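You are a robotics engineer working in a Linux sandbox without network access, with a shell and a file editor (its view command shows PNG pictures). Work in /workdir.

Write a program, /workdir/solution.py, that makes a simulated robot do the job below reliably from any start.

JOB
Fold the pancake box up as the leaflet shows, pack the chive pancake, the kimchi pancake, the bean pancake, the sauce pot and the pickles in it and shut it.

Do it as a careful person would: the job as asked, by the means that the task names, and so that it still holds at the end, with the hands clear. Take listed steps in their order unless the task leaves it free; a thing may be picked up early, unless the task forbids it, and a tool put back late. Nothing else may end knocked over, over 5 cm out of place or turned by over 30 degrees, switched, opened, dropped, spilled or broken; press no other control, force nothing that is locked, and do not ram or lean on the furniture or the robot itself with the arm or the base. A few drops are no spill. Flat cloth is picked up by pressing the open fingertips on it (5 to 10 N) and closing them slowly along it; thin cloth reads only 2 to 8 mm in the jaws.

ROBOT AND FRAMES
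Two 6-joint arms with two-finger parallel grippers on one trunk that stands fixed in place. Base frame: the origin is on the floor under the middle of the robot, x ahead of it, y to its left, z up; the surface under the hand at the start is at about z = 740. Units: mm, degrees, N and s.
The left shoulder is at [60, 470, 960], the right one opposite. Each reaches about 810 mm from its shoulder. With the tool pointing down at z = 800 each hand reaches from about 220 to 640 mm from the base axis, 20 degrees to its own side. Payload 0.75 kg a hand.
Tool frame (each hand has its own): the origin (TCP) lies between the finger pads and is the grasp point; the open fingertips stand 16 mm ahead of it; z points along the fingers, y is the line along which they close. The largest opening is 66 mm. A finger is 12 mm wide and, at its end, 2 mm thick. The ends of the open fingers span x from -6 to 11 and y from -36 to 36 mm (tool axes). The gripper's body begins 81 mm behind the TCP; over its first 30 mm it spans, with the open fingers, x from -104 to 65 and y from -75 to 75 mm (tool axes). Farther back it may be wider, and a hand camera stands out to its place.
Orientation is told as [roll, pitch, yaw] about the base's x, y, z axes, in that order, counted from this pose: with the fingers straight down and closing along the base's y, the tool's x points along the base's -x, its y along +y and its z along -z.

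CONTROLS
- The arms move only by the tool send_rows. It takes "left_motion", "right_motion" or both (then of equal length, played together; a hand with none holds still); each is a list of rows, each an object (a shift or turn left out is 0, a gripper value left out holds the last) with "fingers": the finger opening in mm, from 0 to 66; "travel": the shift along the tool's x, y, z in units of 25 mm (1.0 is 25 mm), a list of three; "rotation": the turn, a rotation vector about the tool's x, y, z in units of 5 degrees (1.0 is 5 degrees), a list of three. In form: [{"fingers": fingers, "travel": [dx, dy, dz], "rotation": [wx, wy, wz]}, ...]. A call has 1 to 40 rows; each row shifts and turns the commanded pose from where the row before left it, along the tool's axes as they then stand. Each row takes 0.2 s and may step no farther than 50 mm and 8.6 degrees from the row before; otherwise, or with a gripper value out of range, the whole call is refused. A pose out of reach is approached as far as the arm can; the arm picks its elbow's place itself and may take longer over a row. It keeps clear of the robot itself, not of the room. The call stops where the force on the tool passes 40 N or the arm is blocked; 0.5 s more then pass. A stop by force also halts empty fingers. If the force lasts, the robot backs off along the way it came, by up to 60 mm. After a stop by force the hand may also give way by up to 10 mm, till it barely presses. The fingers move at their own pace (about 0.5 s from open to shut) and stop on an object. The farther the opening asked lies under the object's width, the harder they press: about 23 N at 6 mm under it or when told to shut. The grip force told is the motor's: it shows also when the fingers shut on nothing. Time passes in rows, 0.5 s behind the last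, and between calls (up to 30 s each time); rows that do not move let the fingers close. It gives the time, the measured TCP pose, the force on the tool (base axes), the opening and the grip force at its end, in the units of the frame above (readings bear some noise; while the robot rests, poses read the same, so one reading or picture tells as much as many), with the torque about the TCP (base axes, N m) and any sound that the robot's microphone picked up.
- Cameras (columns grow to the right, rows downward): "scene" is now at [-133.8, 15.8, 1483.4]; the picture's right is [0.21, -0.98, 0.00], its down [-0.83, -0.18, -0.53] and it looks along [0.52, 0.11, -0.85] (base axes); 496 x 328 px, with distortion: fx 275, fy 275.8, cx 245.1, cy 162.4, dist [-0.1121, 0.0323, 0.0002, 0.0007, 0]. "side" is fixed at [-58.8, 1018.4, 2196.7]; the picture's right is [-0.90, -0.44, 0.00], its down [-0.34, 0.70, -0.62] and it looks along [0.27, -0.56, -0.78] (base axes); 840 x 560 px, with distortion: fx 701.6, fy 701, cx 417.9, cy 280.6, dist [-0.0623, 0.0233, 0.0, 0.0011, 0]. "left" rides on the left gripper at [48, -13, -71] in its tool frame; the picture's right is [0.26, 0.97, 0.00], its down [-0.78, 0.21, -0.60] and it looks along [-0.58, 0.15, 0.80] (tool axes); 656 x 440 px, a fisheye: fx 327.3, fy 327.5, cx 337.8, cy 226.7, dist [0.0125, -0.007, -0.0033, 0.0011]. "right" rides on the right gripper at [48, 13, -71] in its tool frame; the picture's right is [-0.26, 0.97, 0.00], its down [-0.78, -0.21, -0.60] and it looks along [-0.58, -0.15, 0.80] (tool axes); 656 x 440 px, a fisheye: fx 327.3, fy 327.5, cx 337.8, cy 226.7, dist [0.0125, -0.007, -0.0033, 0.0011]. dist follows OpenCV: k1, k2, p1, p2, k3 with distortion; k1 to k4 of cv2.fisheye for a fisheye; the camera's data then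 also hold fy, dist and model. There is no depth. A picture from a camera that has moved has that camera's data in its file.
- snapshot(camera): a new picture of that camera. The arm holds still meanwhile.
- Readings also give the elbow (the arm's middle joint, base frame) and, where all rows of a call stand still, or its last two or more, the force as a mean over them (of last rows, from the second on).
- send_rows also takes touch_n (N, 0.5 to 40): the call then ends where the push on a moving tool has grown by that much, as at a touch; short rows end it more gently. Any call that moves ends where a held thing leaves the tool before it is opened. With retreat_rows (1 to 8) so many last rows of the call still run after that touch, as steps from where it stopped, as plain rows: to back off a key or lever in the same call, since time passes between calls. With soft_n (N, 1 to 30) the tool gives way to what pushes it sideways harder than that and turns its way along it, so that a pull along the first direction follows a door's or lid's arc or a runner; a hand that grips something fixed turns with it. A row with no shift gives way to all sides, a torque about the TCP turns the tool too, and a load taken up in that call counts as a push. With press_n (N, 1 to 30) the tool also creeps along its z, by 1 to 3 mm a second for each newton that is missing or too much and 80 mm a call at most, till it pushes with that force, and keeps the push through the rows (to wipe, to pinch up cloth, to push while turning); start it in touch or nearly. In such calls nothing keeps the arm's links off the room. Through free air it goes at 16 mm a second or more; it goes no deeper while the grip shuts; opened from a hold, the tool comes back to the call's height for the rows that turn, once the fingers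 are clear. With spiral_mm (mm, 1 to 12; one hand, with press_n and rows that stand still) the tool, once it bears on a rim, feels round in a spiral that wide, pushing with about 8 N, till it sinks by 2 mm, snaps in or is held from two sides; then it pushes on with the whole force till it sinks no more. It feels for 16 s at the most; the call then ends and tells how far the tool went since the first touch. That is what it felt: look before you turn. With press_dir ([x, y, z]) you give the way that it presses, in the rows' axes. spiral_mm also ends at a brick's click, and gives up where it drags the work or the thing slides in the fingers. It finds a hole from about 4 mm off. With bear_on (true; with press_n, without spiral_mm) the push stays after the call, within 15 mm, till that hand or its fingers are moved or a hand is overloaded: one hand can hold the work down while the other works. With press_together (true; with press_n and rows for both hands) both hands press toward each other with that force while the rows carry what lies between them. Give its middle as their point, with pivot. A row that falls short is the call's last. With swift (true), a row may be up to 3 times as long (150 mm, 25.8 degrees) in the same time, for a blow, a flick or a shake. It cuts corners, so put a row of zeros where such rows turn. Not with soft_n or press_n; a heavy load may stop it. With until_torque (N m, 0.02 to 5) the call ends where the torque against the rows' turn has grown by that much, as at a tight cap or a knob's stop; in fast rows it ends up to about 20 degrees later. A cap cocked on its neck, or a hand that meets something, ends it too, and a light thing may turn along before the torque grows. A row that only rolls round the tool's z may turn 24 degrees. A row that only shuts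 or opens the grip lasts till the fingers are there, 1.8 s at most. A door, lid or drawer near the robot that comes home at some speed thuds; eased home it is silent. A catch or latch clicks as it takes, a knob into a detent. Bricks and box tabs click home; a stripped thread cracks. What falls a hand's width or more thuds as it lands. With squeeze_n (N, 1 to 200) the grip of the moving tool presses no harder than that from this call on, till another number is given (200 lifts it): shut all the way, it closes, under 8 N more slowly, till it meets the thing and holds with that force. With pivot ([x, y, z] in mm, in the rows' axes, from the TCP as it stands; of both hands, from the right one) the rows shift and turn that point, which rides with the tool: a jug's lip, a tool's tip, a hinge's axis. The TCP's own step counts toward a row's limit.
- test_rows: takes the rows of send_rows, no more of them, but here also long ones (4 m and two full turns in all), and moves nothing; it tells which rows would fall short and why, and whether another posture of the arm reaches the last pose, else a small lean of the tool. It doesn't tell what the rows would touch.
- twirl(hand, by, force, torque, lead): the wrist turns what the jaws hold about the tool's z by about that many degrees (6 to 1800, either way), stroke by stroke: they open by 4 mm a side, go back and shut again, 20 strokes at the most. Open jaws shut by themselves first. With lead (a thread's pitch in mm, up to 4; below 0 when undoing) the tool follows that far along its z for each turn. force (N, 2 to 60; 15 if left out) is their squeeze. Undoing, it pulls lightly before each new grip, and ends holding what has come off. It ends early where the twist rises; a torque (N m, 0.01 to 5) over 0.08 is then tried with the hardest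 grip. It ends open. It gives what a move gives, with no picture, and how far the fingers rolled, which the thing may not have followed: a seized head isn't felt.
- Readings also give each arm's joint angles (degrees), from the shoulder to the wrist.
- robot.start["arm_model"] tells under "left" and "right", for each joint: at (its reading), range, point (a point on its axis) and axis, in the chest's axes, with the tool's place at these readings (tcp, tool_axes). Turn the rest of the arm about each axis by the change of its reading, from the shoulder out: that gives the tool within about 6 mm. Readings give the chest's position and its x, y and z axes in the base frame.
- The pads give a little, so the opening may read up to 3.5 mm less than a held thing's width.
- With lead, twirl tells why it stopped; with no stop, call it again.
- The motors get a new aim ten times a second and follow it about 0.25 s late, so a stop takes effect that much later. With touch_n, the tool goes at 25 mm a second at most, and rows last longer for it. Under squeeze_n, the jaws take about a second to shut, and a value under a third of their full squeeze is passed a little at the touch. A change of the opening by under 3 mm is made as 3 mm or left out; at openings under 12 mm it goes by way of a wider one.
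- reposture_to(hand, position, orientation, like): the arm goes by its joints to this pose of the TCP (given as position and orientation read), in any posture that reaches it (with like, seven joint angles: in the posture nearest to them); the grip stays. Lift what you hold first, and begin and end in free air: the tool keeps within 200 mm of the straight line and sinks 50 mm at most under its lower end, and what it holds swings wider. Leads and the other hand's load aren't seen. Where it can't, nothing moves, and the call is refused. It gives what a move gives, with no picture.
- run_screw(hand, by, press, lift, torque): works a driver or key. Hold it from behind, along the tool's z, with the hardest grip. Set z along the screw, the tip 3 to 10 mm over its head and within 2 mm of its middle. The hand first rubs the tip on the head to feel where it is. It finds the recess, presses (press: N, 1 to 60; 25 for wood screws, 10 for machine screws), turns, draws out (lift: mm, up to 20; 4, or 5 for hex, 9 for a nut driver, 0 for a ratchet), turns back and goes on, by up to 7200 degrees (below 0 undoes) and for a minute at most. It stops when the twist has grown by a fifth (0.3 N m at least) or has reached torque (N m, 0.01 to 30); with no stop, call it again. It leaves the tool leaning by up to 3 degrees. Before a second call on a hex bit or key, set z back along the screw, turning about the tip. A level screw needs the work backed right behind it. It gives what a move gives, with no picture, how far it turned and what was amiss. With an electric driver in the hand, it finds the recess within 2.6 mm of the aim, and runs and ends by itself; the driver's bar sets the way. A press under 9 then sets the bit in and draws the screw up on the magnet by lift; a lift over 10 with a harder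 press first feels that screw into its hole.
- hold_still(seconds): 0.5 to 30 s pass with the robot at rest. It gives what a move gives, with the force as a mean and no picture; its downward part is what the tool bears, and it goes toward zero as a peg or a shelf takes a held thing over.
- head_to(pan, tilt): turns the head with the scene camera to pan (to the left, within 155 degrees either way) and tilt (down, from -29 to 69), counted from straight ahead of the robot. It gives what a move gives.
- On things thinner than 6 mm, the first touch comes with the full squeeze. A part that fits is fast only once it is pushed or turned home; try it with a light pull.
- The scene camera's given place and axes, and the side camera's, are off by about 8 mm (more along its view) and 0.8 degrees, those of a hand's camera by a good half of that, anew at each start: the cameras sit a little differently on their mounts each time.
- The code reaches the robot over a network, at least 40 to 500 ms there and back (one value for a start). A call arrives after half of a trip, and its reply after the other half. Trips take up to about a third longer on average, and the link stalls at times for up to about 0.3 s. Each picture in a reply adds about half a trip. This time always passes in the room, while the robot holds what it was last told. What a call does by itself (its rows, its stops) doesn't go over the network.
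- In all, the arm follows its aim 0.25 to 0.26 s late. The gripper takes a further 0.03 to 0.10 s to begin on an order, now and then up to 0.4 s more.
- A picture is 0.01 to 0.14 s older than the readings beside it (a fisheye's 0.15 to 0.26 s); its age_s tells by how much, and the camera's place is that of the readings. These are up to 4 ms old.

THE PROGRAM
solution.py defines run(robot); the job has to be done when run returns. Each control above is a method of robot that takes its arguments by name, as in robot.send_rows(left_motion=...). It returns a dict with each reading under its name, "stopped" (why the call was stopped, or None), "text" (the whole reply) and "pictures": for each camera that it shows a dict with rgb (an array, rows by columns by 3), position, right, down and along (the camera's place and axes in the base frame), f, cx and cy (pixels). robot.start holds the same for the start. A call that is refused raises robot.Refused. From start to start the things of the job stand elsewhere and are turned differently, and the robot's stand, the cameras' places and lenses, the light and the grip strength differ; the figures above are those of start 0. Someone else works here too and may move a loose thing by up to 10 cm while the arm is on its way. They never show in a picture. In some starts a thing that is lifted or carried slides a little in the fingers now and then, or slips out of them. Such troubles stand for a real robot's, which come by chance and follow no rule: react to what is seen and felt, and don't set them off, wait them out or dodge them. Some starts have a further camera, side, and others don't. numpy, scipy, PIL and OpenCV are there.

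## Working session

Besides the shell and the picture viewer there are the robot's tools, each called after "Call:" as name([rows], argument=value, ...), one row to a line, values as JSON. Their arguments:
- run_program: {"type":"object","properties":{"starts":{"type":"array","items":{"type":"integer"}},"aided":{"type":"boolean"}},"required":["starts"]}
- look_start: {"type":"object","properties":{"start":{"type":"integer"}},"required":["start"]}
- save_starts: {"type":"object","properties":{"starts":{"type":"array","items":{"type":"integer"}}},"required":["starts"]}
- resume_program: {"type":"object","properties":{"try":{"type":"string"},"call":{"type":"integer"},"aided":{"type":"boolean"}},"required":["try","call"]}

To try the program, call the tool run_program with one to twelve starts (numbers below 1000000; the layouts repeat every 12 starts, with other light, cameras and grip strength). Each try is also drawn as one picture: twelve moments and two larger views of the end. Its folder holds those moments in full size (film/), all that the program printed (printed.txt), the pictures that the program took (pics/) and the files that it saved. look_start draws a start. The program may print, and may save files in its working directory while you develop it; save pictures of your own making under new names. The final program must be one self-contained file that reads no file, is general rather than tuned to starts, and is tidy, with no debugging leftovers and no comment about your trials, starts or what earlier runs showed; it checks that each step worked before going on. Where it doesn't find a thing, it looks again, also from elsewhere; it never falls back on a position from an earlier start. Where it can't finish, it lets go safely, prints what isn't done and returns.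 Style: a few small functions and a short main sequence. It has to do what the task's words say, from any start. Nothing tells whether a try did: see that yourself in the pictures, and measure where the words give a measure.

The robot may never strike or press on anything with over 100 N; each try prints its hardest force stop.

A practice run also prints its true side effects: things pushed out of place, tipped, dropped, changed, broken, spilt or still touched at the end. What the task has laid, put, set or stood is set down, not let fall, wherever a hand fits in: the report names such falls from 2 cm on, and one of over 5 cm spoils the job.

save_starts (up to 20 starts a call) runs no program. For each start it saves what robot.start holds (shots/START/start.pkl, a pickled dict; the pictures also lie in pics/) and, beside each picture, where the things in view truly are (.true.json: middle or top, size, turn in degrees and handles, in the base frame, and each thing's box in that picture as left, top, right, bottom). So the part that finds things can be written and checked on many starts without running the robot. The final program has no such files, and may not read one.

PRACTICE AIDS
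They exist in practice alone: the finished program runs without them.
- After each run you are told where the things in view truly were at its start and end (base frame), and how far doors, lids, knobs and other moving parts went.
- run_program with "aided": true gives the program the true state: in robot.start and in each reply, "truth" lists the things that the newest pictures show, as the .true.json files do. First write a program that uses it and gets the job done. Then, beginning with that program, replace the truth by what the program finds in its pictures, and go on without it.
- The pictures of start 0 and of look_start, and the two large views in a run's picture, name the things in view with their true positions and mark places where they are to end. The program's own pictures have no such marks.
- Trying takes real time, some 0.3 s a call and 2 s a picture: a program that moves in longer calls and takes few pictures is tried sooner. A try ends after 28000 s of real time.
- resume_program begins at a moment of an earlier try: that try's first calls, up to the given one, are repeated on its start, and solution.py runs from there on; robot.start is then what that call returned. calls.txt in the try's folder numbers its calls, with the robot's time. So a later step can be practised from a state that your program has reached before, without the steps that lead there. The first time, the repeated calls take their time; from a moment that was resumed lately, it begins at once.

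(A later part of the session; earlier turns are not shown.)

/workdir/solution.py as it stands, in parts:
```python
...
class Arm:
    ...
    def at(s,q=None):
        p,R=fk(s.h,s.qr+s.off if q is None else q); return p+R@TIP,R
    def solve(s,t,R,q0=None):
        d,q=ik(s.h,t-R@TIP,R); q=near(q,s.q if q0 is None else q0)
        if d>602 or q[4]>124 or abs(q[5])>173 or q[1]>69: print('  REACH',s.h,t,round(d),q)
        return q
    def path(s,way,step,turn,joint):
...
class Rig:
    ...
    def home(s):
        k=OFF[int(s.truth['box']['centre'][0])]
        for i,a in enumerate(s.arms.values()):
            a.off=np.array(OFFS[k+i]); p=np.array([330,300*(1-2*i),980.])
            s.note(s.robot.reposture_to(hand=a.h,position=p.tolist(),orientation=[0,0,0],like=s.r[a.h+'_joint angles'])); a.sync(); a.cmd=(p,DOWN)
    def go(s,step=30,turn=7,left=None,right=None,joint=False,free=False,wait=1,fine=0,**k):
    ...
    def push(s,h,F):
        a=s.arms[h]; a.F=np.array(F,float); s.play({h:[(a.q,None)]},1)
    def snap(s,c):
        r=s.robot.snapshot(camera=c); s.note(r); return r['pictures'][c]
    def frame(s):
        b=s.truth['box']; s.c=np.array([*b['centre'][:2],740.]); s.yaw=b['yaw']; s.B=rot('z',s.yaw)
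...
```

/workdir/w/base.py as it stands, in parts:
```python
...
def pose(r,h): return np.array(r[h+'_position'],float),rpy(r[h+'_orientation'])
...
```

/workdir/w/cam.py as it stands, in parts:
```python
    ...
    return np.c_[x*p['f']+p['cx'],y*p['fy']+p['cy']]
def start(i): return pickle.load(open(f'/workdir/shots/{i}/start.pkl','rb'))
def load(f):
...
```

View /workdir/w/a.png

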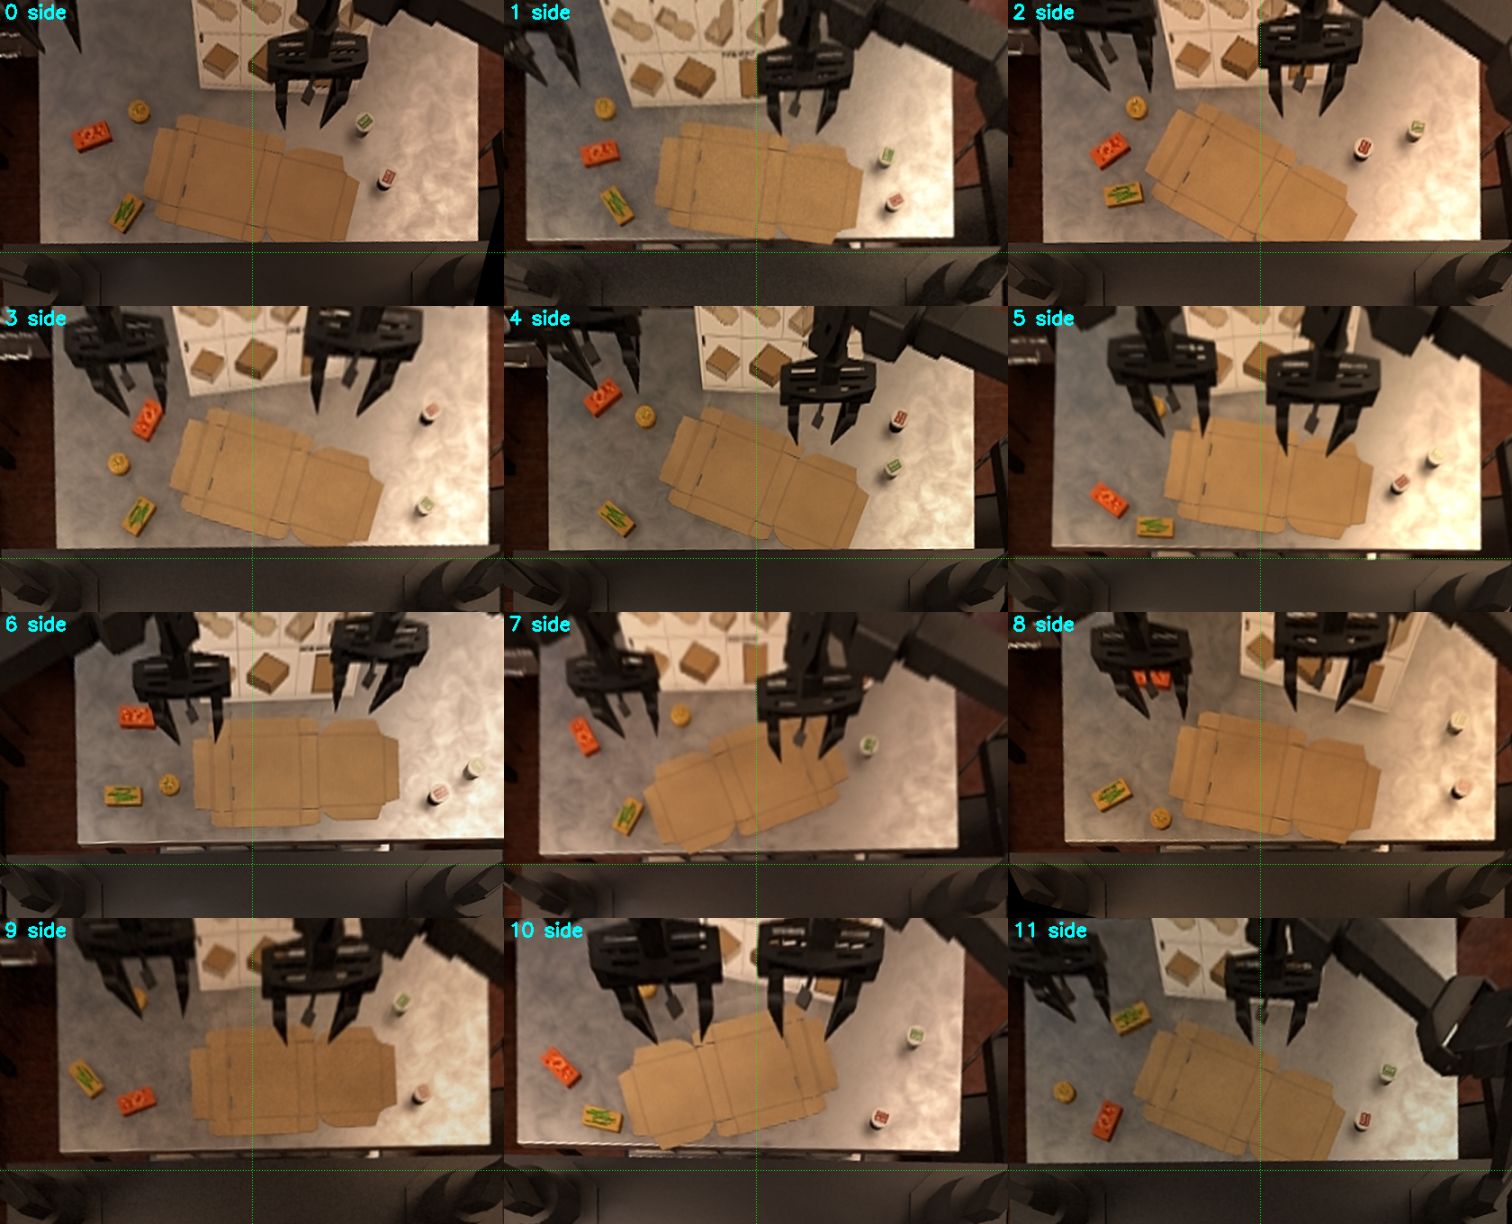

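```bash
cd /workdir/w; cat > core.py <<'E'
import cv2
import numpy as np
from dataclasses import dataclass, replace
from scipy.spatial.transform import Rotation

# ---------------------------------------------------------------- geometry

X, Y, Z = np.eye(3)
DOWN = np.diag([-1.0, 1.0, -1.0])
TABLE = 740.0


def rot(axis, degrees):
    """Rotation matrix about a unit axis."""
    return cv2.Rodrigues(np.radians(degrees) * np.asarray(axis, float))[0]


def unit(v):
    return np.asarray(v) / (np.linalg.norm(v, axis=-1, keepdims=True) + 1e-12)


def turn_between(a, b):
    """Rotation vector, in degrees and in the axes a, that takes a to b."""
    return Rotation.from_matrix(a.T @ b).as_rotvec(degrees=True)


def sin(degrees):
    return np.sin(np.radians(degrees))


def cos(degrees):
    return np.cos(np.radians(degrees))


def atan(y, x):
    return np.degrees(np.arctan2(y, x))


def acos(x):
    return np.degrees(np.arccos(np.clip(x, -1, 1)))


# ---------------------------------------------------------------- arms

UPPER, FORE, HAND, CRANK = 305.9, 300.0, 199.7, 11.3
TIP = np.array([4.1, 0.0, 16.4])
GIVE = np.array([0.6, 0.216, 0.25, 1.5, 0.6, 2.0])  # degrees a joint yields per N m


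class Arm:
    """One arm: its kinematics, and commands that allow for friction, sag and load."""

    def __init__(self, name, reply):
        self.name = name
        self.shoulder = np.array([60.0, 470.0 if name == "left" else -470.0, 960.0])
        self.signs = np.array([-1, 1, 1, -1, 1, -1]) if name == "left" else np.ones(6)
        self.offsets = np.zeros(6)
        self.drag = np.array([[.05, .55, .4, .15, .1, .1], [0] * 6, [0, -.1, -.13, -.8, -.5, 0]]).T.copy()
        spread = np.array([[.1, .3, .3, .1, .1, .1], [0, .04, .04, 0, 0, 0], [0, .04, .04, .4, .3, 0]]).T
        self.doubt = np.array([np.diag(s ** 2) for s in spread])
        self.read(reply)
        self.rebase()

    def read(self, reply):
        angles = reply[self.name + "_orientation"]
        self.reading = (np.array(reply[self.name + "_position"], float),
                        Rotation.from_euler("xyz", angles, degrees=True).as_matrix() @ DOWN)
        rough = np.delete(reply[self.name + "_joint angles"], 2) * self.signs
        self.joints = rough
        self.force = np.array(reply[self.name + "_force"], float)
        self.opening = reply[self.name + "_opening"]

    def rebase(self):
        """Take the measured pose as the commanded one, as the robot does after a stop."""
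        self.command = self.reading
        self.aim = self.joints + self.offsets
        self.heading = np.zeros(6)
        self.push = np.zeros(3)
        self.gap = self.opening

    def forward(self, q):
        """Fingertip midpoint and tool axes at the joint angles q."""
        waist = rot(Z, q[0])
        upper, fore = waist @ rot(Y, q[1] + CRANK), waist @ rot(Y, q[1] + q[2])
        axes = fore @ rot(Z, q[3]) @ rot(Y, q[4]) @ rot(Z, q[5])
        return self.shoulder + UPPER * upper[:, 2] + FORE * fore[:, 2] + axes @ (TIP + HAND * Z), axes

    def wrist(self, tip, axes):
        return tip - axes @ (TIP + HAND * Z) - self.shoulder

    def inverse(self, tip, axes, like):
        """The joint angles nearest to `like` that give this pose."""
        wrist = self.wrist(tip, axes)
        span = np.clip(np.linalg.norm(wrist), 50, UPPER + FORE - 1)
        waist, slope = atan(wrist[1], wrist[0]), acos(unit(wrist)[2])
        upper = slope - acos((UPPER ** 2 + span ** 2 - FORE ** 2) / (2 * UPPER * span))
        fore = slope + acos((FORE ** 2 + span ** 2 - UPPER ** 2) / (2 * FORE * span))
        m = (rot(Z, waist) @ rot(Y, fore)).T @ axes
        roll, pitch, spin = atan(m[1, 2], m[0, 2]), acos(m[2, 2]), atan(m[2, 1], -m[2, 0])
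        arm = [waist, upper - CRANK, fore - upper + CRANK]
        flipped = [roll - np.copysign(180, roll), -pitch, spin - np.copysign(180, spin)]
        return min(np.array([arm + [roll, pitch, spin], arm + flipped]), key=lambda q: abs(q - like).sum())

    def jacobian(self, q):
        """Fingertip travel in mm per degree of each joint."""
        tip = self.forward(q)[0]
        return np.array([self.forward(q + step)[0] - tip for step in 0.01 * np.eye(6)]).T * 100

    def compliance(self):
        """Fingertip travel in mm per newton."""
        jacobian = self.jacobian(self.aim)
        return jacobian * GIVE @ jacobian.T * 0.0573

    def where(self):
        return self.forward(self.joints + self.offsets)

    def drag_terms(self):
        """Per joint: the way it moves, that times its load, and its load from gravity."""
        q = self.aim
        fore = rot(Y, q[1] + q[2])
        rolled = fore @ rot(Z, q[3])
        hand = 0.71 * np.cross(Z, rolled @ rot(Y, q[4]) @ Z)
        elbow = 3.75 * sin(q[1] + q[2]) + hand[1]
        load = np.array([0, elbow + 6.45 * sin(q[1] + CRANK), elbow, hand @ fore[:, 2], hand @ rolled[:, 1], 0])
        return np.c_[self.heading, self.heading * abs(load), load]

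    def row(self, q, gap, push):
        """The row that brings the joints to q while the fingertips exert `push`."""
        self.heading = np.clip(self.heading + (q - self.aim) / 0.15, -1, 1)
        self.aim, self.gap, self.push = q, gap, push
        lead = (self.drag_terms() * self.drag).sum(1) + GIVE * (push @ self.jacobian(q)) * 0.0573
        tip, axes = self.forward(q - self.offsets + lead)
        (old_tcp, old_axes), self.command = self.command, (tip - axes @ TIP, axes)
        return {"travel": ((self.command[0] - old_tcp) @ old_axes / 25).tolist(),
                "rotation": (turn_between(old_axes, axes) / 5).tolist(), "fingers": float(np.clip(gap, 0, 66))}

    def learn(self):
        """Refine friction and sag from where a move through free air came to rest."""
        tcp, axes = self.command
        lag = self.inverse(tcp + axes @ TIP, axes, self.joints) - self.joints
        for j, terms in enumerate(self.drag_terms()):
            if abs(terms[0]) > 0.99:
                gain = self.doubt[j] @ terms / (terms @ self.doubt[j] @ terms + 0.15 ** 2)
                self.drag[j] += gain * np.clip(lag[j] - terms @ self.drag[j], -0.6, 0.6)
                self.doubt[j] -= np.outer(gain, terms @ self.doubt[j])
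E
python3 - <<'E'
import pickle,numpy as np
L=pickle.load(open('/workdir/runs/015_start7/log.pkl','rb'))
r=L[-3]
print([k for k in r.keys()])
for t in r['truth']: print(t)
print(L[0]['arm_model']['left'])
E
```

```text
['stopped', 'text', 't', 'left_position', 'left_orientation', 'left_force', 'left_mean force', 'left_moment', 'left_opening', 'left_grip_force', 'left_joint angles', 'left_elbow', 'right_position', 'right_orientation', 'right_force', 'right_mean force', 'right_moment', 'right_opening', 'right_grip_force', 'right_joint angles', 'right_elbow', "left joints allow a turn about the tool's z of", 'chest position', 'chest axes', 'head pan, tilt', 'truth', 'pictures', 'q', 'cmd']
{'name': 'pancake box', 'centre': [482.0, -36.0, 741.0], 'size': [203.0, 193.0, 3.0], 'yaw': 18.0, 'tilt': 0, 'foot_top_z': [740.0, 743.0]}
{'name': 'chive pancake', 'centre': [349.0, 373.0, 748.0], 'size': [100.0, 50.0, 17.0], 'yaw': -29.0, 'tilt': 0, 'foot_top_z': [740.0, 757.0]}
{'name': 'pancake box inside', 'top': [482.0, -35.0, 743.0], 'size': [176.0, 156.0], 'yaw': 18.0}
{'name': 'kimchi pancake', 'centre': [580.0, 500.0, 748.0], 'size': [100.0, 50.0, 17.0], 'yaw': -153.0, 'tilt': 0, 'foot_top_z': [740.0, 757.0]}
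{'name': 'bean pancake', 'centre': [636.0, 223.0, 748.0], 'size': [56.0, 56.0, 17.0], 'yaw': -170.0, 'tilt': 0, 'foot_top_z': [740.0, 757.0]}
{'name': 'sauce pot', 'centre': [712.0, -292.0, 752.0], 'size': [51.0, 51.0, 25.0], 'yaw': 151.0, 'tilt': 0, 'foot_top_z': [740.0, 765.0]}
{'name': 'pickles', 'centre': [528.0, -303.0, 752.0], 'size': [51.0, 51.0, 25.0], 'yaw': 162.0, 'tilt': 0, 'foot_top_z': [740.0, 765.0]}
{'name': 'pancake box left back ear', 'centre': [326.0, 40.0, 745.0], 'handles': [[329.0, 63.0, 744.0]], 'moves': 'turns', 'axis': [0.94, 0.3, -0.16], 'pivot': [334.0, 14.0, 745.0], 'now': 0.0, 'shut_open': [90.0, 0.0]}
{'name': 'pancake box front wall', 'centre': [519.0, -151.0, 742.0], 'moves': 'turns', 'axis': [-0.95, -0.3, 0.0], 'pivot': [512.0, -128.0, 741.0], 'now': 0.1, 'shut_open': [90.0, 0.0]}
{'name': 'pancake box left side', 'centre': [363.0, -74.0, 745.0], 'moves': 'turns', 'axis': [-0.3, 0.95, 0.0], 'pivot': [385.0, -67.0, 741.0], 'now': 9.3, 'shut_open': [90.0, 0.0]}
{'name': 'pancake box wall top', 'centre': [527.0, -177.0, 742.0], 'moves': 'turns', 'axis': [-0.95, -0.3, 0.0], 'pivot': [526.0, -174.0, 742.0], 'now': -0.0, 'shut_open': [90.0, 0.0]}
{'name': 'pancake box left front ear', 'centre': [400.0, -191.0, 745.0], 'handles': [[416.0, -210.0, 744.0]], 'moves': 'turns', 'axis': [-0.94, -0.3, 0.16], 'pivot': [391.0, -163.0, 745.0], 'now': 0.0, 'shut_open': [90.0, 0.0]}
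{'name': 'pancake box inner wall', 'centre': [535.0, -203.0, 742.0], 'handles': [[540.0, -218.0, 742.0]], 'moves': 'turns', 'axis': [-0.95, -0.3, 0.0], 'pivot': [528.0, -180.0, 742.0], 'now': -0.0, 'shut_open': [90.0, 0.0]}
{'name': 'pancake box back wall', 'centre': [445.0, 79.0, 741.0], 'moves': 'turns', 'axis': [0.95, 0.3, 0.0], 'pivot': [453.0, 56.0, 741.0], 'now': 0.0, 'shut_open': [90.0, 0.0]}
{'name': 'pancake box right front ear', 'centre': [639.0, -115.0, 742.0], 'handles': [[642.0, -137.0, 742.0]], 'moves': 'turns', 'axis': [-0.95, -0.3, 0.0], 'pivot': [631.0, -86.0, 742.0], 'now': 0.1, 'shut_open': [90.0, 0.0]}
{'name': 'pancake box right side', 'centre': [602.0, 2.0, 742.0], 'moves': 'turns', 'axis': [0.3, -0.95, 0.0], 'pivot': [579.0, -5.0, 741.0], 'now': 0.0, 'shut_open': [90.0, 0.0]}
{'at': [34.09, 9.96, 0.0, 94.84, 0.07, 76.1, 33.86], 'range': [[-175.0, 175.0], [-104.0, 70.0], [0.0, 0.0], [2.0, 178.0], [-175.0, 175.0], [-105.0, 126.0], [-175.0, 175.0]], 'point': [[60.0, 470.0, -48.1], [60.0, 470.0, 0.0], [60.0, 470.0, 0.0], [151.6, 408.0, 285.2], [311.7, 299.7, 234.1], [391.8, 245.5, 208.5], [390.3, 246.3, 103.8]], 'axis': [[0.0, 0.0, -1.0], [0.5604, 0.8282, 0.0], [0.0, 0.0, 0.0], [0.5604, 0.8282, 0.0], [-0.8007, 0.5418, 0.2554], [0.5602, 0.8284, -0.0012], [0.0137, -0.0078, 0.9999]], 'slides': [False, False, False, False, False, False, False], 'tcp': [389.1, 247.0, 8.8], 'tool_axes': [[-0.9999, 0.0028, 0.013], [0.0029, 1.0, 0.0077], [-0.0129, 0.0078, -0.9999]]}
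```

```bash
cd /workdir/w; python3 - <<'E'
s=open('core.py').read()
s=s.replace('''        rough = np.delete(reply[self.name + "_joint angles"], 2) * self.signs
        self.joints = rough
''','''        self.joints = np.delete(reply[self.name + "_joint angles"], 2) * self.signs
''').replace('''        self.heading = np.zeros(6)
''','''        self.heading, self.trim = np.zeros(6), np.zeros(6)
''').replace("q - self.offsets + lead)","q - self.offsets + self.trim + lead)")
open('core.py','w').write(s)
E
cat > rig.py <<'E'


# ---------------------------------------------------------------- motion in the box's frame

@dataclass
class Pose:
    """Fingertip midpoint, tool axes, opening and the force to exert, in the box's frame."""
    at: np.ndarray
    axes: np.ndarray
    gap: float
    push: np.ndarray

    def moved(self, shift, **changes):
        return replace(self, at=self.at + shift, **changes)

    def pushing(self, push):
        return replace(self, push=np.array(push, float))

    def above(self, height):
        return self.moved(max(0, height - self.at[2]) * Z, push=np.zeros(3))


def pose(at, axes, gap=0, finger=None, push=(0, 0, 0)):
    """A pose with the fingertips' midpoint at `at`, or with the fingertip on the side `finger` there."""
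    side = 0 if finger is None else np.sign(axes[:, 1] @ finger)
    return Pose(np.array(at, float) - side * gap / 2 * axes[:, 1], axes, gap, np.array(push, float))


def upright(yaw):
    """Tool axes with the fingers down and the back of the hand facing `yaw`."""
    return rot(Z, yaw) @ DOWN


def lean(toward, degrees):
    """The rotation that tips the wrist toward a level direction."""
    return rot(unit(np.cross(Z, toward)), degrees)


class Frame:
    """The box's frame: x away from the robot, y toward the lid, z up; a mirror image if the lid lies right."""

    def __init__(self, origin, toward_lid):
        self.origin = np.array([origin[0], origin[1], TABLE])
        y = unit([toward_lid[0], toward_lid[1], 0])
        self.sense = np.sign(y[1])
        self.axes = np.c_[self.sense * np.cross(y, Z), y, Z]

    def world(self, points):
        return np.asarray(points) @ self.axes.T + self.origin

    def local(self, points):
        return (points - self.origin) @ self.axes

    def world_pose(self, p):
        return self.world(p.at), self.axes @ p.axes * [1, self.sense, 1]

    def local_pose(self, tip, axes, gap, push):
        return Pose(self.local(tip), self.axes.T @ axes * [1, self.sense, 1], gap, push @ self.axes)


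class Rig:
    """Both arms, moved by poses in the box's frame."""

    def __init__(self, robot):
        self.robot = robot
        self.arms = [Arm(name, robot.start) for name in ("left", "right")]
        self.frame = Frame([400, 0], Y)

    @property
    def back(self):
        """The arm on the lid's side."""
        return self.arms[int(self.frame.sense < 0)]

    @property
    def front(self):
        return self.other(self.back)

    def other(self, arm):
        return self.arms[arm is self.arms[0]]

    def call(self, control, **arguments):
        reply = getattr(self.robot, control)(**arguments)
        if "left_position" in reply:
            for arm in self.arms:
                arm.read(reply)
        return reply

    def aimed(self, arm):
        return self.frame.local_pose(*arm.forward(arm.aim), arm.gap, arm.push)

    def reached(self, arm):
        return self.frame.local_pose(*arm.where(), arm.opening, arm.push)

    def line(self, arm, poses, step):
        """Joint targets, a row each, along straight lines through the poses."""
        q, a, targets = arm.aim, self.aimed(arm), []
        for b in poses:
            turn = turn_between(a.axes, b.axes)
            rows = max(np.linalg.norm(b.at - a.at) / step, np.linalg.norm(turn) / min(step, 6),
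                       np.linalg.norm(b.push - a.push) / 3)
            for s in np.linspace(0, 1, int(rows) + 2)[1:]:
                p = Pose(a.at + s * (b.at - a.at), a.axes @ rot(turn, s), 0, 0)
                q = arm.inverse(*self.frame.world_pose(p), q)
                targets.append((q, a.gap + s * (b.gap - a.gap), self.frame.axes @ (a.push + s * (b.push - a.push))))
            a = b
        return targets

    def swing(self, arm, goal):
        """Joint targets that turn the wrist's joints evenly while the fingertips go straight."""
        tip, axes = self.frame.world_pose(goal)
        first, last = arm.aim, arm.inverse(tip, axes, np.array([0, 0, 0, 0, 40, 0]))
        start = arm.forward(first)[0]
        rows = max(np.linalg.norm(tip - start) / 35, abs(last - first).sum() / 9)
        targets = []
        for s in np.linspace(0, 1, int(rows) + 2)[1:]:
            q = first + s * (last - first)
            for _ in range(4):
                jacobian = arm.jacobian(q)[:, :3]
                miss = start + s * (tip - start) - arm.forward(q)[0]
                q[:3] += np.linalg.solve(jacobian.T @ jacobian + 3 * np.eye(3), jacobian.T @ miss)
            targets.append((q, goal.gap, np.zeros(3)))
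        return targets

    def play(self, plans, wait=1, **options):
        """Send the joint targets of one or both arms; tells whether they ran to the end."""
        count = max(map(len, plans.values())) + wait
        rows = {arm.name + "_motion": [arm.row(*plan[min(i, len(plan) - 1)]) for i in range(count)]
                for arm, plan in plans.items()}
        for i in range(0, count, 40):
            if self.call("send_rows", **{key: value[i:i + 40] for key, value in rows.items()}, **options)["stopped"]:
                for arm in plans:
                    arm.rebase()
                return False
        for arm in plans:
            arm.aim = arm.inverse(*arm.forward(arm.aim), arm.joints)
        return True

    def go(self, arm, *poses, step=20, **options):
        return self.play({arm: self.line(arm, poses, step)}, **options)

    def travel(self, arm, goal, height=110):
        """Go up, across and down to a pose in free air."""
        here = self.aimed(arm)
        if here.at[2] < height - 1:
            self.go(arm, here.above(0), here.above(height))
            arm.learn()
        arm.trim[:] = 0
        self.play({arm: self.swing(arm, goal.above(height))})
        arm.learn()
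        if goal.at[2] < height - 1:
            self.go(arm, goal)
            arm.learn()

    def settle(self, arm, within=1.0):
        """Take out what is left of the position error, in free air."""
        goal = arm.aim
        for _ in range(3):
            if np.linalg.norm(arm.where()[0] - arm.forward(goal)[0]) < within:
                break
            arm.aim = arm.joints + arm.offsets
            miss = goal - arm.aim
            miss[3:] = 0
            arm.aim = goal - miss
            arm.trim += np.where(miss * arm.heading > 0, miss, 0) * (abs(arm.heading) > 0.99)
            self.play({arm: [(goal, arm.gap, arm.push)]})
E
cat > dev.py <<'E'


import pickle, base64
from scipy.spatial import cKDTree
np.set_printoptions(precision=1,suppress=True,linewidth=190)
SHORT=lambda n:n.replace('pancake box','').strip().replace(' ','') or 'box'
OFF={394:0,439:2,477:4}
OFFS=[[0.48, -0.19, 0.18, -0.84, 1.03, 1.8], [-0.83, -0.21, 0.03, 2.61, 1.14, -2.19], [1.5, -0.31, 0.42, -3.61, -0.39, 1.38], [-0.83, -0.45, 0.01, 2.7, -0.47, -0.24], [0.1, 0.27, -0.56, -0.19, 0.15, -2.71], [0.86, -0.03, -0.12, -1.98, -0.46, -0.89]]
SHIFT={394:(3.3,-.6),439:(-1.6,-.7),477:(-.6,.3)}
def _cub(x,y,z,d=9):
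    g=np.stack(np.meshgrid(*[np.linspace(a,b,int(abs(b-a)/d)+2) for a,b in(x,y,z)],indexing='ij'),-1); m=np.ones(g.shape[:3],bool); m[1:-1,1:-1,1:-1]=0; return g[m]
BODY=np.r_[_cub((-20,20),(-77,77),(-100,-73)),_cub((20,67),(-30,30),(-93,-72)),_cub((-110,-40),(-22,22),(-138,-92)),_cub((-38,25),(-35,35),(-225,-100))]
def fingers(gap):
    out=[]
    for z in np.linspace(16.4,-73,24):
        x0=np.interp(-z,[-16.4,50,73],[-1,-26,-20]); x1=np.interp(-z,[-16.4,35,50,73],[9.3,20,29,20]); y0=(16.4-z)*.088; y1=np.interp(-z,[-16.4,10,35,57],[2,13,22,26])
        for x in np.linspace(x0,x1,7):
            out+=[(x,s*(gap/2+y0),z) for s in(1,-1)]+[(4+(x-4)*.4,s*(gap/2+y1),z) for s in(1,-1)]
    return np.array(out)
def cloud(arm,q,gap,links=True):
    t,R=arm.forward(q); tcp=t-R@TIP; w=tcp-HAND*R[:,2]; e=arm.shoulder+UPPER*(rot(Z,q[0])@rot(Y,q[1]+CRANK))[:,2]
    F=rot(Z,q[0])@rot(Y,q[1]+q[2])
    return np.r_[BODY@R.T+tcp,_cub((-28,28),(-32,32),(0,300),15)@F.T+e],fingers(gap)@R.T+tcp
def f0(v): return ','.join(f'{x:.0f}' for x in np.round(v)+0.)
class Dev(Rig):
    def __init__(s,robot):
        super().__init__(robot); s.truth={}; s.fresh=set(); s.log=[]; s.n=0; s.worst={}; s.note(robot.start); s.tag=''
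    def __getstate__(s): return {k:v for k,v in s.__dict__.items() if k not in('robot','log')}
    def note(s,r):
        if 'truth' in r: s.fresh=set()
        for t in r.get('truth',[]):
            n=SHORT(t['name'])
            if n=='box': s.tsense=np.sign(cos(t['yaw']))
            s.truth[n]=t; s.fresh.add(n)
        if 't' in r: s.t=r['t']
        s.log.append({**{k:v for k,v in r.items() if k!='pictures'},'n':s.n,'aim':[a.aim for a in s.arms],'q':[a.joints+a.offsets for a in s.arms]})
        for l in r.get('text','').split('\n'):
            if 'sound' in l or 'heard' in l: print('   ',s.n,l)
    def call(s,control,**k):
        if hasattr(s.robot,'rig'): s.robot.rig=s
        r=super().call(control,**k); s.n+=1; s.note(r)
        if r.get('stopped'): print('  STOP',s.n,r['stopped'][:90])
        return r
    def low(s,key,v,lim):
        if v<lim: s.worst[key]=min(v,s.worst.get(key,1e9))
    def play(s,plans,wait=1,**k):
        if hasattr(s.robot,'rig'):
          for i in range(max(map(len,plans.values()))):
            cl=[]
            for a in s.arms:
                q,gap,_=plans[a][min(i,len(plans[a])-1)] if a in plans else (a.aim,a.gap,0)
                b,f=cloud(a,q,gap); c=np.r_[b,f]; cl.append(c); n='B' if a is s.back else 'F'
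                if a not in plans: continue
                s.low(n+'reach',600-np.linalg.norm(a.wrist(*a.forward(q))),15); s.low(n+'q2',70-q[1],4); s.low(n+'q4',175-abs(q[3]),15); s.low(n+'q5',min(126-q[4],q[4]+105),6); s.low(n+'q6',175-abs(q[5]),10); s.low(n+'sing',abs(q[4]),6)
                s.low(n+'table',b[:,2].min()-740,15); s.low(n+'plat',np.hypot(np.maximum(c[:,0]-175,0),np.maximum(c[:,2]-833,0)).min(),45)
                s.low(n+'leaf',np.min(np.where((abs(c[:,1])<330)&(c[:,2]<1020),615+(c[:,2]-740)*.4-c[:,0],99)),10)
            s.low('hands',cKDTree(cl[0]).query(cl[1],distance_upper_bound=40)[0].min(),25)
        return super().play(plans,wait,**k)
    def home(s):
        s.key=int(s.truth['box']['centre'][0]); k=OFF.get(s.key)
        for i,a in enumerate(s.arms):
            if k is not None: a.offsets=np.array(OFFS[k+i])
            p=np.array([330,400*(1-2*i),980.])
            s.call('reposture_to',hand=a.name,position=p.tolist(),orientation=[0,0,0],like=s.robot.start[a.name+'_joint angles']); a.rebase(); a.command=(p,DOWN)
        s.call('head_to',pan=0,tilt=52); s.snap('scene'); s.look()
    def trueframe(s):
        b=s.truth['box']; return Frame(np.array(b['centre'][:2])+SHIFT.get(s.key,(0,0)),rot(Z,b['yaw'])@Y)
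    def look(s):
        if not hasattr(s.robot,'rig') or s.n<6: s.frame=s.trueframe()
    def snap(s,c): return s.call('snapshot',camera=getattr(c,'name',c))
    def ang(s,n):
        for a,b in(('far','right' if s.tsense>0 else 'left'),('near','left' if s.tsense>0 else 'right')): n=n.replace(a,b)
        return s.truth[n]['now'] if n in s.fresh else np.nan
    def say(s,tag,arm=None,*names):
        f=s.trueframe(); o=[f'{s.n} {tag}']
        if arm: a,r=s.aimed(arm),s.reached(arm); o+=['at',f0(r.at),'e',f0(r.at-a.at),'P',f0(a.push),'F',f0(arm.force@s.frame.axes),f'g{arm.opening:.0f}']
        o+=['box',f0([*s.frame.local(f.origin)[:2],atan(*(f.axes[:,0]@s.frame.axes)[1::-1]),s.truth['box']['tilt']])]+[f'{n}={s.ang(n):.0f}' for n in names]
        if s.worst: o+=['!!']+[f'{k}:{v:.0f}' for k,v in s.worst.items()]
        s.worst={}; print(*o)
    def mark(s,name):
        s.say('== '+name); pickle.dump((s.n,{**s.__getstate__(),'arms':[a.__dict__ for a in s.arms],'frame':s.frame.__dict__}),open(f'ck_{name}.pkl','wb'))
def run(robot):
    g=Dev(robot); todo=STEPS
    if RESUME:
        name,blob=RESUME; d=pickle.loads(base64.b64decode(blob))[1]
        for a,v in zip(g.arms,d.pop('arms')): a.__dict__.update(v)
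        g.frame.__dict__.update(d.pop('frame')); g.__dict__.update(d); todo=STEPS[[f.__name__ for f in STEPS].index(name)+1:]
    else: g.home()
    try:
        for f in todo:
            f(g); g.mark(f.__name__)
            if f.__name__==UNTIL: break
    finally: pickle.dump(g.log,open('log.pkl','wb'))
E
cat > mk.py <<'E'
# mk.py steps.py [resume=run:name] [until=name] [dry=7,0]
import sys,base64,glob,pickle,os
a=dict(x.split('=') for x in sys.argv[2:]); res=None
if 'resume' in a:
    r,n=a['resume'].split(':'); f=glob.glob(f'/workdir/runs/{r}*/ck_{n}.pkl')[0]; res=(n,base64.b64encode(open(f,'rb').read())); print('resume',f.split('/')[-2],'call',pickle.load(open(f,'rb'))[0])
src=''.join(open(f).read() for f in ['core.py','rig.py',*sys.argv[1].split('+'),'dev.py'])+f'\nRESUME={res!r}\nUNTIL={a.get("until")!r}\n'
open('../solution.py','w').write(src)
if 'dry' in a:
    sys.path.insert(0,'/workdir'); import solution as S, numpy as np, json
    os.makedirs('/tmp/dry',exist_ok=True); os.chdir('/tmp/dry')
    class Mock:
        rig=None
        class Refused(Exception): pass
        def __init__(s,i):
            s.start=pickle.load(open(f'/workdir/shots/{i}/start.pkl','rb')); s.start['truth']=json.load(open(f'/workdir/shots/{i}/pics/000_scene.true.json'))['things']; s.r={k:v for k,v in s.start.items() if k not in('pictures','text')}; s.r['stopped']=None
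        def put(s,a,q,gap):
            t,R=a.forward(q); s.r.update({a.name+'_position':t-R@S.TIP,a.name+'_orientation':S.Rotation.from_matrix(R@S.DOWN).as_euler('xyz',degrees=True),a.name+'_joint angles':np.insert(q*a.signs,2,0),a.name+'_opening':gap})
        def send_rows(s,**k):
            for a in s.rig.arms:
                s.put(a,a.aim-a.offsets,a.gap)
                for r in k.get(a.name+'_motion',[]):
                    s.r['t']+=.2
                    if np.linalg.norm(r['travel'])>2 or np.linalg.norm(r['rotation'])>1.72: print('REFUSED',s.rig.n,np.linalg.norm(r['travel'])*25,np.linalg.norm(r['rotation'])*5)
            return dict(s.r)
        def reposture_to(s,hand,position,orientation,like):
            a=s.rig.arms[hand=='right']; s.put(a,a.inverse(position+S.DOWN@S.TIP,S.DOWN,a.joints),66); return dict(s.r)
        def __getattr__(s,n): return lambda **k:dict(s.r)
    for i in eval('np.r_['+a['dry']+']'): print('--- start',i); S.run(Mock(i))
E
cat > s1.py <<'E'


def hold(g, arm, at, yaw, slant=30, gap=50, force=18):
    axes = lean(-rot(Z, yaw) @ X, slant) @ upright(yaw)
    p = pose([*at, 4 + 5 * sin(slant)], axes, gap)
    g.travel(arm, p.moved(10 * Z))
    g.go(arm, p, p.pushing(-force * Z), step=5)


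def warm(g):
    for z, x in ((150, 0), (220, -40), (130, 10), (200, 30)):
        g.play({a: g.line(a, [pose([x - 40, s * 250, z], upright(0), 66)], 30) for a, s in ((g.back, 1), (g.front, -1))})
        for a in g.arms: a.learn()


def side(g, arm, s, y, slant, name, goals):
    out = s * X; sy = np.sign(y); holder = g.other(arm); grip = g.aimed(holder)
    def fing(d, z, L, push=(0, 0)):
        axes = lean(out, L) @ lean(sy * Y, slant) @ upright(-90 * sy)
        return pose(out * (101.5 + d) + y * Y + (z + 1.2 + 5 * sin(slant)) * Z, axes, 66, out, -push[0] * out + push[1] * Z)
    def both(*poses, step=3):
        a = g.line(arm, poses, step); F = g.frame.axes
        g.play({arm: a, holder: [(holder.aim, holder.gap, F @ grip.push - .6 * t[2] * [1, 1, 0]) for t in a]})
    def now():
        r = g.reached(arm); t = r.at + 33 * r.axes[:, 1] * np.sign(r.axes[:, 1] @ out) - (g.reached(holder).at - h0) * [1, 1, 0]
        return t @ out - 101.5, t[2] - 1.2 - 5 * sin(slant)
    say = lambda t: g.say(f'{t} dz {now()[0]:.1f},{now()[1]:.1f} h {f0(g.reached(holder).at - h0)}', arm, name)
    h0 = g.reached(holder).at
    g.travel(arm, fing(56, 10, 12)); g.settle(arm); g.snap(holder)
    both(fing(56, 0, 12, (0, -3)))
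    both(fing(48, 0, 12, (6, -1))); say('in')
    both(fing(48, 7, 12, (7, 1)), step=2); say('up')
    both(fing(48, 0, 12, (0, -2)), fing(51, 0, 12, (0, -2))); say('dn')
    both(fing(47, 0, 12, (8, -1)), fing(47, 0, 22, (10, 0))); say('in')
    for a in (15, 30, 45):
        both(*[fing(47 * cos(b), 47 * sin(b), 22, (10, min(.35 * b, 7) * (1 - b / 90))) for b in (a - 10, a - 5, a)], step=4); say(f'lift{a}')
    both(*[fing(47 * cos(b), 47 * sin(b), 22, f) for b, f in ((30, (5, 2)), (15, (0, 0)))], fing(50, 2, 22), step=5); say('rel')
    def arc(a, f):
        e = np.array([48.2 * cos(a) + 1.5 * sin(a), 1.5 + 48.2 * sin(a) - 1.5 * cos(a)]); b = max(a, 62)
        d, z = e - 13 * np.array([cos(b), sin(b)]); r = np.interp(a, [30, 70], [5, 0]) * (f > 0)
        return fing(d, max(z, 1), 22, (f * sin(a) + r * cos(a), f * cos(a) - r * sin(a)))
    rest = 18; f = 8
    for goal in goals:
        both(arc(rest, 0), *[arc(a, f * min(1, (a - rest) / 25)) for a in np.linspace(rest + 3, goal, 12)], step=5); say(f'arc{goal}')
        for i in range(4):
            t = g.frame.axes @ (-sin(goal) * out + cos(goal) * Z)
            lag = (g.aimed(arm).at - g.reached(arm).at + (g.reached(holder).at - h0) * [1, 1, 0]) @ (t @ g.frame.axes)
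            if lag < 1: break
            f += min(2, lag / (t @ arm.compliance() @ t)); both(arc(goal, f))
        say(f'  f{f:.1f}')
        rest = goal - 30
        both(*[arc(a, f * max(0, (a - rest) / 30)) for a in np.linspace(goal, rest - 20, 8)], step=5); say('  rel')
    g.call('hold_still', seconds=15); say('wait'); g.snap(holder)


def near_side(g):
    hold(g, g.front, (-25, -35), 70)
    side(g, g.back, -1, 60, 15, 'nearside', (75, 95, 110, 120))


STEPS = [warm, near_side]
E
python3 mk.py s1.py dry=7
```

```text
--- start 7
8 == warm box 0,0,0,0
16 in dz 48.0,-0.0 h 0,0,0 at -117,60,9 e 0,0,0 P 6,0,-1 F 1,0,-1 g66 box 0,0,0,0 nearside=0
17 up dz 48.0,7.0 h 0,0,0 at -117,60,16 e 0,0,0 P 7,0,1 F 1,0,-1 g66 box 0,0,0,0 nearside=0
18 dn dz 51.0,-0.0 h 0,0,0 at -120,60,9 e 0,0,0 P 0,0,-2 F 1,0,-1 g66 box 0,0,0,0 nearside=0
19 in dz 47.0,-0.0 h 0,0,0 at -118,60,15 e 0,0,0 P 10,0,0 F 1,0,-1 g66 box 0,0,0,0 nearside=0
20 lift15 dz 45.4,12.2 h 0,0,0 at -116,60,27 e 0,0,0 P 10,0,4 F 1,0,-1 g66 box 0,0,0,0 nearside=0
21 lift30 dz 40.7,23.5 h 0,0,0 at -112,60,38 e 0,0,0 P 10,0,5 F 1,0,-1 g66 box 0,0,0,0 nearside=0
22 lift45 dz 33.2,33.2 h 0,0,0 at -104,60,48 e 0,0,0 P 10,0,4 F 1,0,-1 g66 box 0,0,0,0 nearside=0
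23 rel dz 50.0,2.0 h 0,0,0 at -121,60,17 e 0,0,0 P 0,0,0 F 1,0,-1 g66 box 0,0,0,0 nearside=0
24 arc75 dz 10.6,35.1 h 0,0,0 at -81,60,50 e 0,0,0 P 8,0,2 F 1,0,-1 g66 box 0,0,0,0 nearside=0
24   f8.0 dz 10.6,35.1 h 0,0,0 at -81,60,50 e 0,0,0 P 8,0,2 F 1,0,-1 g66 box 0,0,0,0 nearside=0
25   rel dz 38.2,9.0 h 0,0,0 at -109,60,24 e 0,0,0 P 0,0,0 F 1,0,-1 g66 box 0,0,0,0 nearside=0
26 arc95 dz -1.6,36.7 h 0,0,0 at -69,60,52 e 0,0,0 P 8,0,-1 F 1,0,-1 g66 box 0,0,0,0 nearside=0
26   f8.0 dz -1.6,36.7 h 0,0,0 at -69,60,52 e 0,0,0 P 8,0,-1 F 1,0,-1 g66 box 0,0,0,0 nearside=0
27   rel dz 29.0,23.0 h 0,0,0 at -100,60,38 e 0,0,0 P 0,0,0 F 1,0,-1 g66 box 0,0,0,0 nearside=0
28 arc110 dz -10.6,35.1 h 0,0,0 at -60,60,50 e 0,0,0 P 8,0,-3 F 1,0,-1 g66 box 0,0,0,0 nearside=0
28   f8.0 dz -10.6,35.1 h 0,0,0 at -60,60,50 e 0,0,0 P 8,0,-3 F 1,0,-1 g66 box 0,0,0,0 nearside=0
29   rel dz 19.3,31.0 h 0,0,0 at -90,60,46 e 0,0,0 P 0,0,0 F 1,0,-1 g66 box 0,0,0,0 nearside=0
30 arc120 dz -16.3,32.7 h 0,0,0 at -55,60,48 e 0,0,0 P 7,0,-4 F 1,0,-1 g66 box 0,0,0,0 nearside=0
30   f8.0 dz -16.3,32.7 h 0,0,0 at -55,60,48 e 0,0,0 P 7,0,-4 F 1,0,-1 g66 box 0,0,0,0 nearside=0
31   rel dz 13.4,34.1 h 0,0,0 at -84,60,49 e 0,0,0 P 0,0,0 F 1,0,-1 g66 box 0,0,0,0 nearside=0
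32 wait dz 13.4,34.1 h 0,0,0 at -84,60,49 e 0,0,0 P 0,0,0 F 1,0,-1 g66 box 0,0,0,0 nearside=0
33 == near_side box 0,0,0,0
```

```bash
cd /workdir/w; sed -i 's/(-25, -35), 70/(-12, -35), 70/' s1.py; python3 mk.py s1.py
```

```text
(no output)
```

Call:
run_program(starts=[7], aided=true)

```text
start 7: the program ran to its end; ended at 88 s after 33 calls; force stops 0; side effects: jeon box is still touched; jeon box left side is still touched; picture: runs/016_start7/film.png
truly, at the start (base frame, mm): pancake box middle [477.0, -37.0, 741.0], turned 20.0 degrees; chive pancake middle [349.0, 373.0, 748.0], turned -29.0 degrees; pancake box inside top [476.0, -35.0, 743.0], turned 20.0 degrees; kimchi pancake middle [580.0, 500.0, 748.0], turned -153.0 degrees; bean pancake middle [636.0, 223.0, 748.0], turned -170.0 degrees; sauce pot middle [712.0, -292.0, 752.0], turned 151.0 degrees; pickles middle [528.0, -303.0, 752.0], turned 162.0 degrees; pancake box lid flap middle [356.0, 289.0, 741.0], turned to 0.0 degrees (shut 90.0, open 0.0); pancake box lid middle [395.0, 185.0, 741.0], turned to 0.0 degrees (shut 90.0, open 0.0); pancake box right lid wing middle [502.0, 228.0, 741.0], turned to 0.0 degrees (shut 90.0, open 0.0); pancake box left lid wing middle [285.0, 148.0, 741.0], turned to 0.0 degrees (shut 90.0, open 0.0); pancake box back wall middle [435.0, 77.0, 741.0], turned to -0.0 degrees (shut 90.0, open 0.0); pancake box left side middle [359.0, -80.0, 741.0], turned to 0.0 degrees (shut 90.0, open 0.0); pancake box right back ear middle [553.0, 120.0, 741.0], turned to 0.0 degrees (shut 90.0, open 0.0); pancake box left back ear middle [317.0, 32.0, 741.0], turned to 0.0 degrees (shut 90.0, open 0.0); pancake box left front ear middle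 [401.0, -195.0, 741.0], turned to -0.0 degrees (shut 90.0, open 0.0)
truly, at the end (base frame, mm): pancake box middle [479.0, -35.0, 741.0], turned 19.0 degrees; chive pancake middle [349.0, 373.0, 748.0], turned -29.0 degrees; pancake box inside top [478.0, -34.0, 743.0], turned 19.0 degrees; kimchi pancake middle [580.0, 500.0, 748.0], turned -153.0 degrees; bean pancake middle [636.0, 223.0, 748.0], turned -170.0 degrees; sauce pot middle [712.0, -292.0, 752.0], turned 151.0 degrees; pickles middle [528.0, -303.0, 752.0], turned 162.0 degrees; pancake box left back ear middle [334.0, 41.0, 763.0], turned to 0.0 degrees (shut 90.0, open 0.0); pancake box left side middle [374.0, -72.0, 764.0], turned to 65.6 degrees (shut 90.0, open 0.0); pancake box front wall middle [519.0, -149.0, 742.0], turned to 0.0 degrees (shut 90.0, open 0.0); pancake box wall top middle [528.0, -175.0, 742.0], turned to -0.0 degrees (shut 90.0, open 0.0); pancake box left front ear middle [414.0, -188.0, 763.0], turned to 0.0 degrees (shut 90.0, open 0.0); pancake box back wall middle [439.0, 79.0, 741.0], turned to 0.0 degrees (shut 90.0, open 0.0); pancake box inner wall middle [537.0, -200.0, 742.0], turned to -0.0 degrees (shut 90.0, open 0.0); pancake box right side middle [598.0, 6.0, 742.0], turned to 0.0 degrees (shut 90.0, open 0.0); pancake box right front ear middle [638.0, -109.0, 742.0], turned to 0.0 degrees (shut 90.0, open 0.0)
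truly, parts that move: pancake box lid flap turns from 90 (shut) to 0 (open) degrees: 0 at the start, 0 to 0 on the way, 0 at the end; pancake box lid turns from 90 (shut) to 0 (open) degrees: 0 at the start, 0 to 0 on the way, 0 at the end; pancake box right lid wing turns from 90 (shut) to 0 (open) degrees: 0 at the start, 0 to 0 on the way, 0 at the end; pancake box left lid wing turns from 90 (shut) to 0 (open) degrees: 0 at the start, 0 to 0 on the way, 0 at the end; pancake box back wall turns from 90 (shut) to 0 (open) degrees: -0 at the start, -0 to -0 on the way, 0 at the end; pancake box left side turns from 90 (shut) to 0 (open) degrees: 0 at the start, 0 to 118.6 on the way, 65.6 at the end; pancake box right back ear turns from 90 (shut) to 0 (open) degrees: 0 at the start, 0 to 0 on the way, 0 at the end; pancake box left back ear turns from 90 (shut) to 0 (open) degrees: 0 at the start, 0 to 0 on the way, 0 at the end
8 == warm box 0,0,0,0
16 in dz 45.4,0.4 h 0,0,0 at -115,59,10 e 3,-1,1 P 6,0,-1 F -5,10,5 g66 box 1,1,0,0 nearside=-0
17 up dz 45.3,3.9 h 0,0,0 at -115,59,14 e 3,-1,-3 P 7,0,1 F -5,-4,-7 g66 box 1,1,0,0 nearside=4
18 dn dz 49.6,1.2 h 0,0,0 at -119,58,11 e 1,-2,1 P 0,0,-2 F 0,-1,1 g66 box 1,1,0,0 nearside=1
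19 in dz 45.6,0.6 h 0,0,-1 at -116,59,16 e 2,-1,1 P 10,0,0 F -9,-1,2 g66 box 1,1,0,0 nearside=1
20 lift15 dz 42.6,10.9 h 1,0,0 at -113,60,26 e 3,0,-1 P 10,0,4 F -7,-7,-10 g66 box 3,1,0,0 nearside=14
21 lift30 dz 38.1,23.1 h 1,0,0 at -109,60,39 e 3,0,0 P 10,0,5 F -7,-1,-8 g66 box 3,1,0,0 nearside=29
22 lift45 dz 27.3,35.7 h 1,0,0 at -98,59,51 e 6,-1,3 P 10,0,4 F -7,-1,-4 g66 box 3,1,0,0 nearside=50
23 rel dz 50.1,1.1 h 1,0,0 at -120,62,16 e 0,2,-1 P 0,0,0 F 0,4,3 g66 box 3,1,0,0 nearside=23
24 arc75 dz 6.8,26.1 h 0,0,0 at -78,63,41 e 4,3,-9 P 8,0,2 F -4,-1,-12 g66 box 3,1,-1,0 nearside=68
24   f8.0 dz 6.8,26.1 h 0,0,0 at -78,63,41 e 4,3,-9 P 8,0,2 F -4,-1,-12 g66 box 3,1,-1,0 nearside=68
25   rel dz 36.4,7.3 h 0,0,0 at -107,62,22 e 2,2,-2 P 0,0,0 F -1,1,2 g66 box 3,1,-1,0 nearside=33
26 arc95 dz -4.8,37.5 h 0,1,0 at -66,61,53 e 3,1,1 P 8,0,-1 F -6,6,-3 g66 box 3,1,-1,0 nearside=92
26   f8.0 dz -4.8,37.5 h 0,1,0 at -66,61,53 e 3,1,1 P 8,0,-1 F -6,6,-3 g66 box 3,1,-1,0 nearside=92
27   rel dz 27.3,23.2 h 0,1,0 at -98,60,38 e 2,0,0 P 0,0,0 F 0,-1,2 g66 box 3,1,-1,0 nearside=46
28 arc110 dz -16.4,36.7 h 0,1,0 at -55,60,52 e 6,0,2 P 8,0,-3 F -6,6,4 g66 box 3,1,-1,0 nearside=109
28   f8.0 dz -16.4,36.7 h 0,1,0 at -55,60,52 e 6,0,2 P 8,0,-3 F -6,6,4 g66 box 3,1,-1,0 nearside=109
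29   rel dz 17.9,29.2 h 0,1,0 at -89,61,44 e 1,1,-2 P 0,0,0 F 0,2,2 g66 box 3,1,-1,0 nearside=58
30 arc120 dz -21.6,33.1 h 0,0,0 at -50,60,48 e 5,0,1 P 7,0,-4 F -4,6,4 g66 box 3,1,-1,0 nearside=119
30   f8.0 dz -21.6,33.1 h 0,0,0 at -50,60,48 e 5,0,1 P 7,0,-4 F -4,6,4 g66 box 3,1,-1,0 nearside=119
31   rel dz 11.2,33.0 h 0,0,0 at -82,62,48 e 2,2,-1 P 0,0,0 F 1,-7,-2 g66 box 3,1,-1,0 nearside=66
32 wait dz 11.2,33.0 h 0,0,0 at -82,62,48 e 2,2,-1 P 0,0,0 F 0,-8,-2 g66 box 3,1,-1,0 nearside=66
33 == near_side box 3,1,-1,0
```

```bash
cd /workdir/w; python3 - <<'E'
s=open('s1.py').read()
s=s.replace("(-12, -35), 70)","(0, -40), 70, 35, 36)").replace("(75, 95, 110, 120)","(120, 120.1, 140, 160, 172)").replace("-1, 60, 15,","-1, 65, 20,")
s=s.replace("rest = goal - 30\n","rest = goal * .5\n        if goal == 120.1: g.call('hold_still', seconds=15); say('  held')\n")
s=s.replace("f * max(0, (a - rest) / 30)) for a in np.linspace(goal, rest - 20, 8)","f * max(0, (a - rest) / rest)) for a in np.linspace(goal, rest - 20, 12)").replace("f = 8","f = 6.5").replace("(a - rest) / 25","(a - rest) / max(25, rest)")
open('s1.py','w').write(s)
E
python3 mk.py s1.py dry=7 | grep '!!'
```

```text
23 rel dz 50.0,2.0 h 0,0,0 at -121,65,17 e 0,0,0 P 0,0,0 F 1,0,-1 g66 box 0,0,0,0 nearside=0 !! Bplat:43
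```

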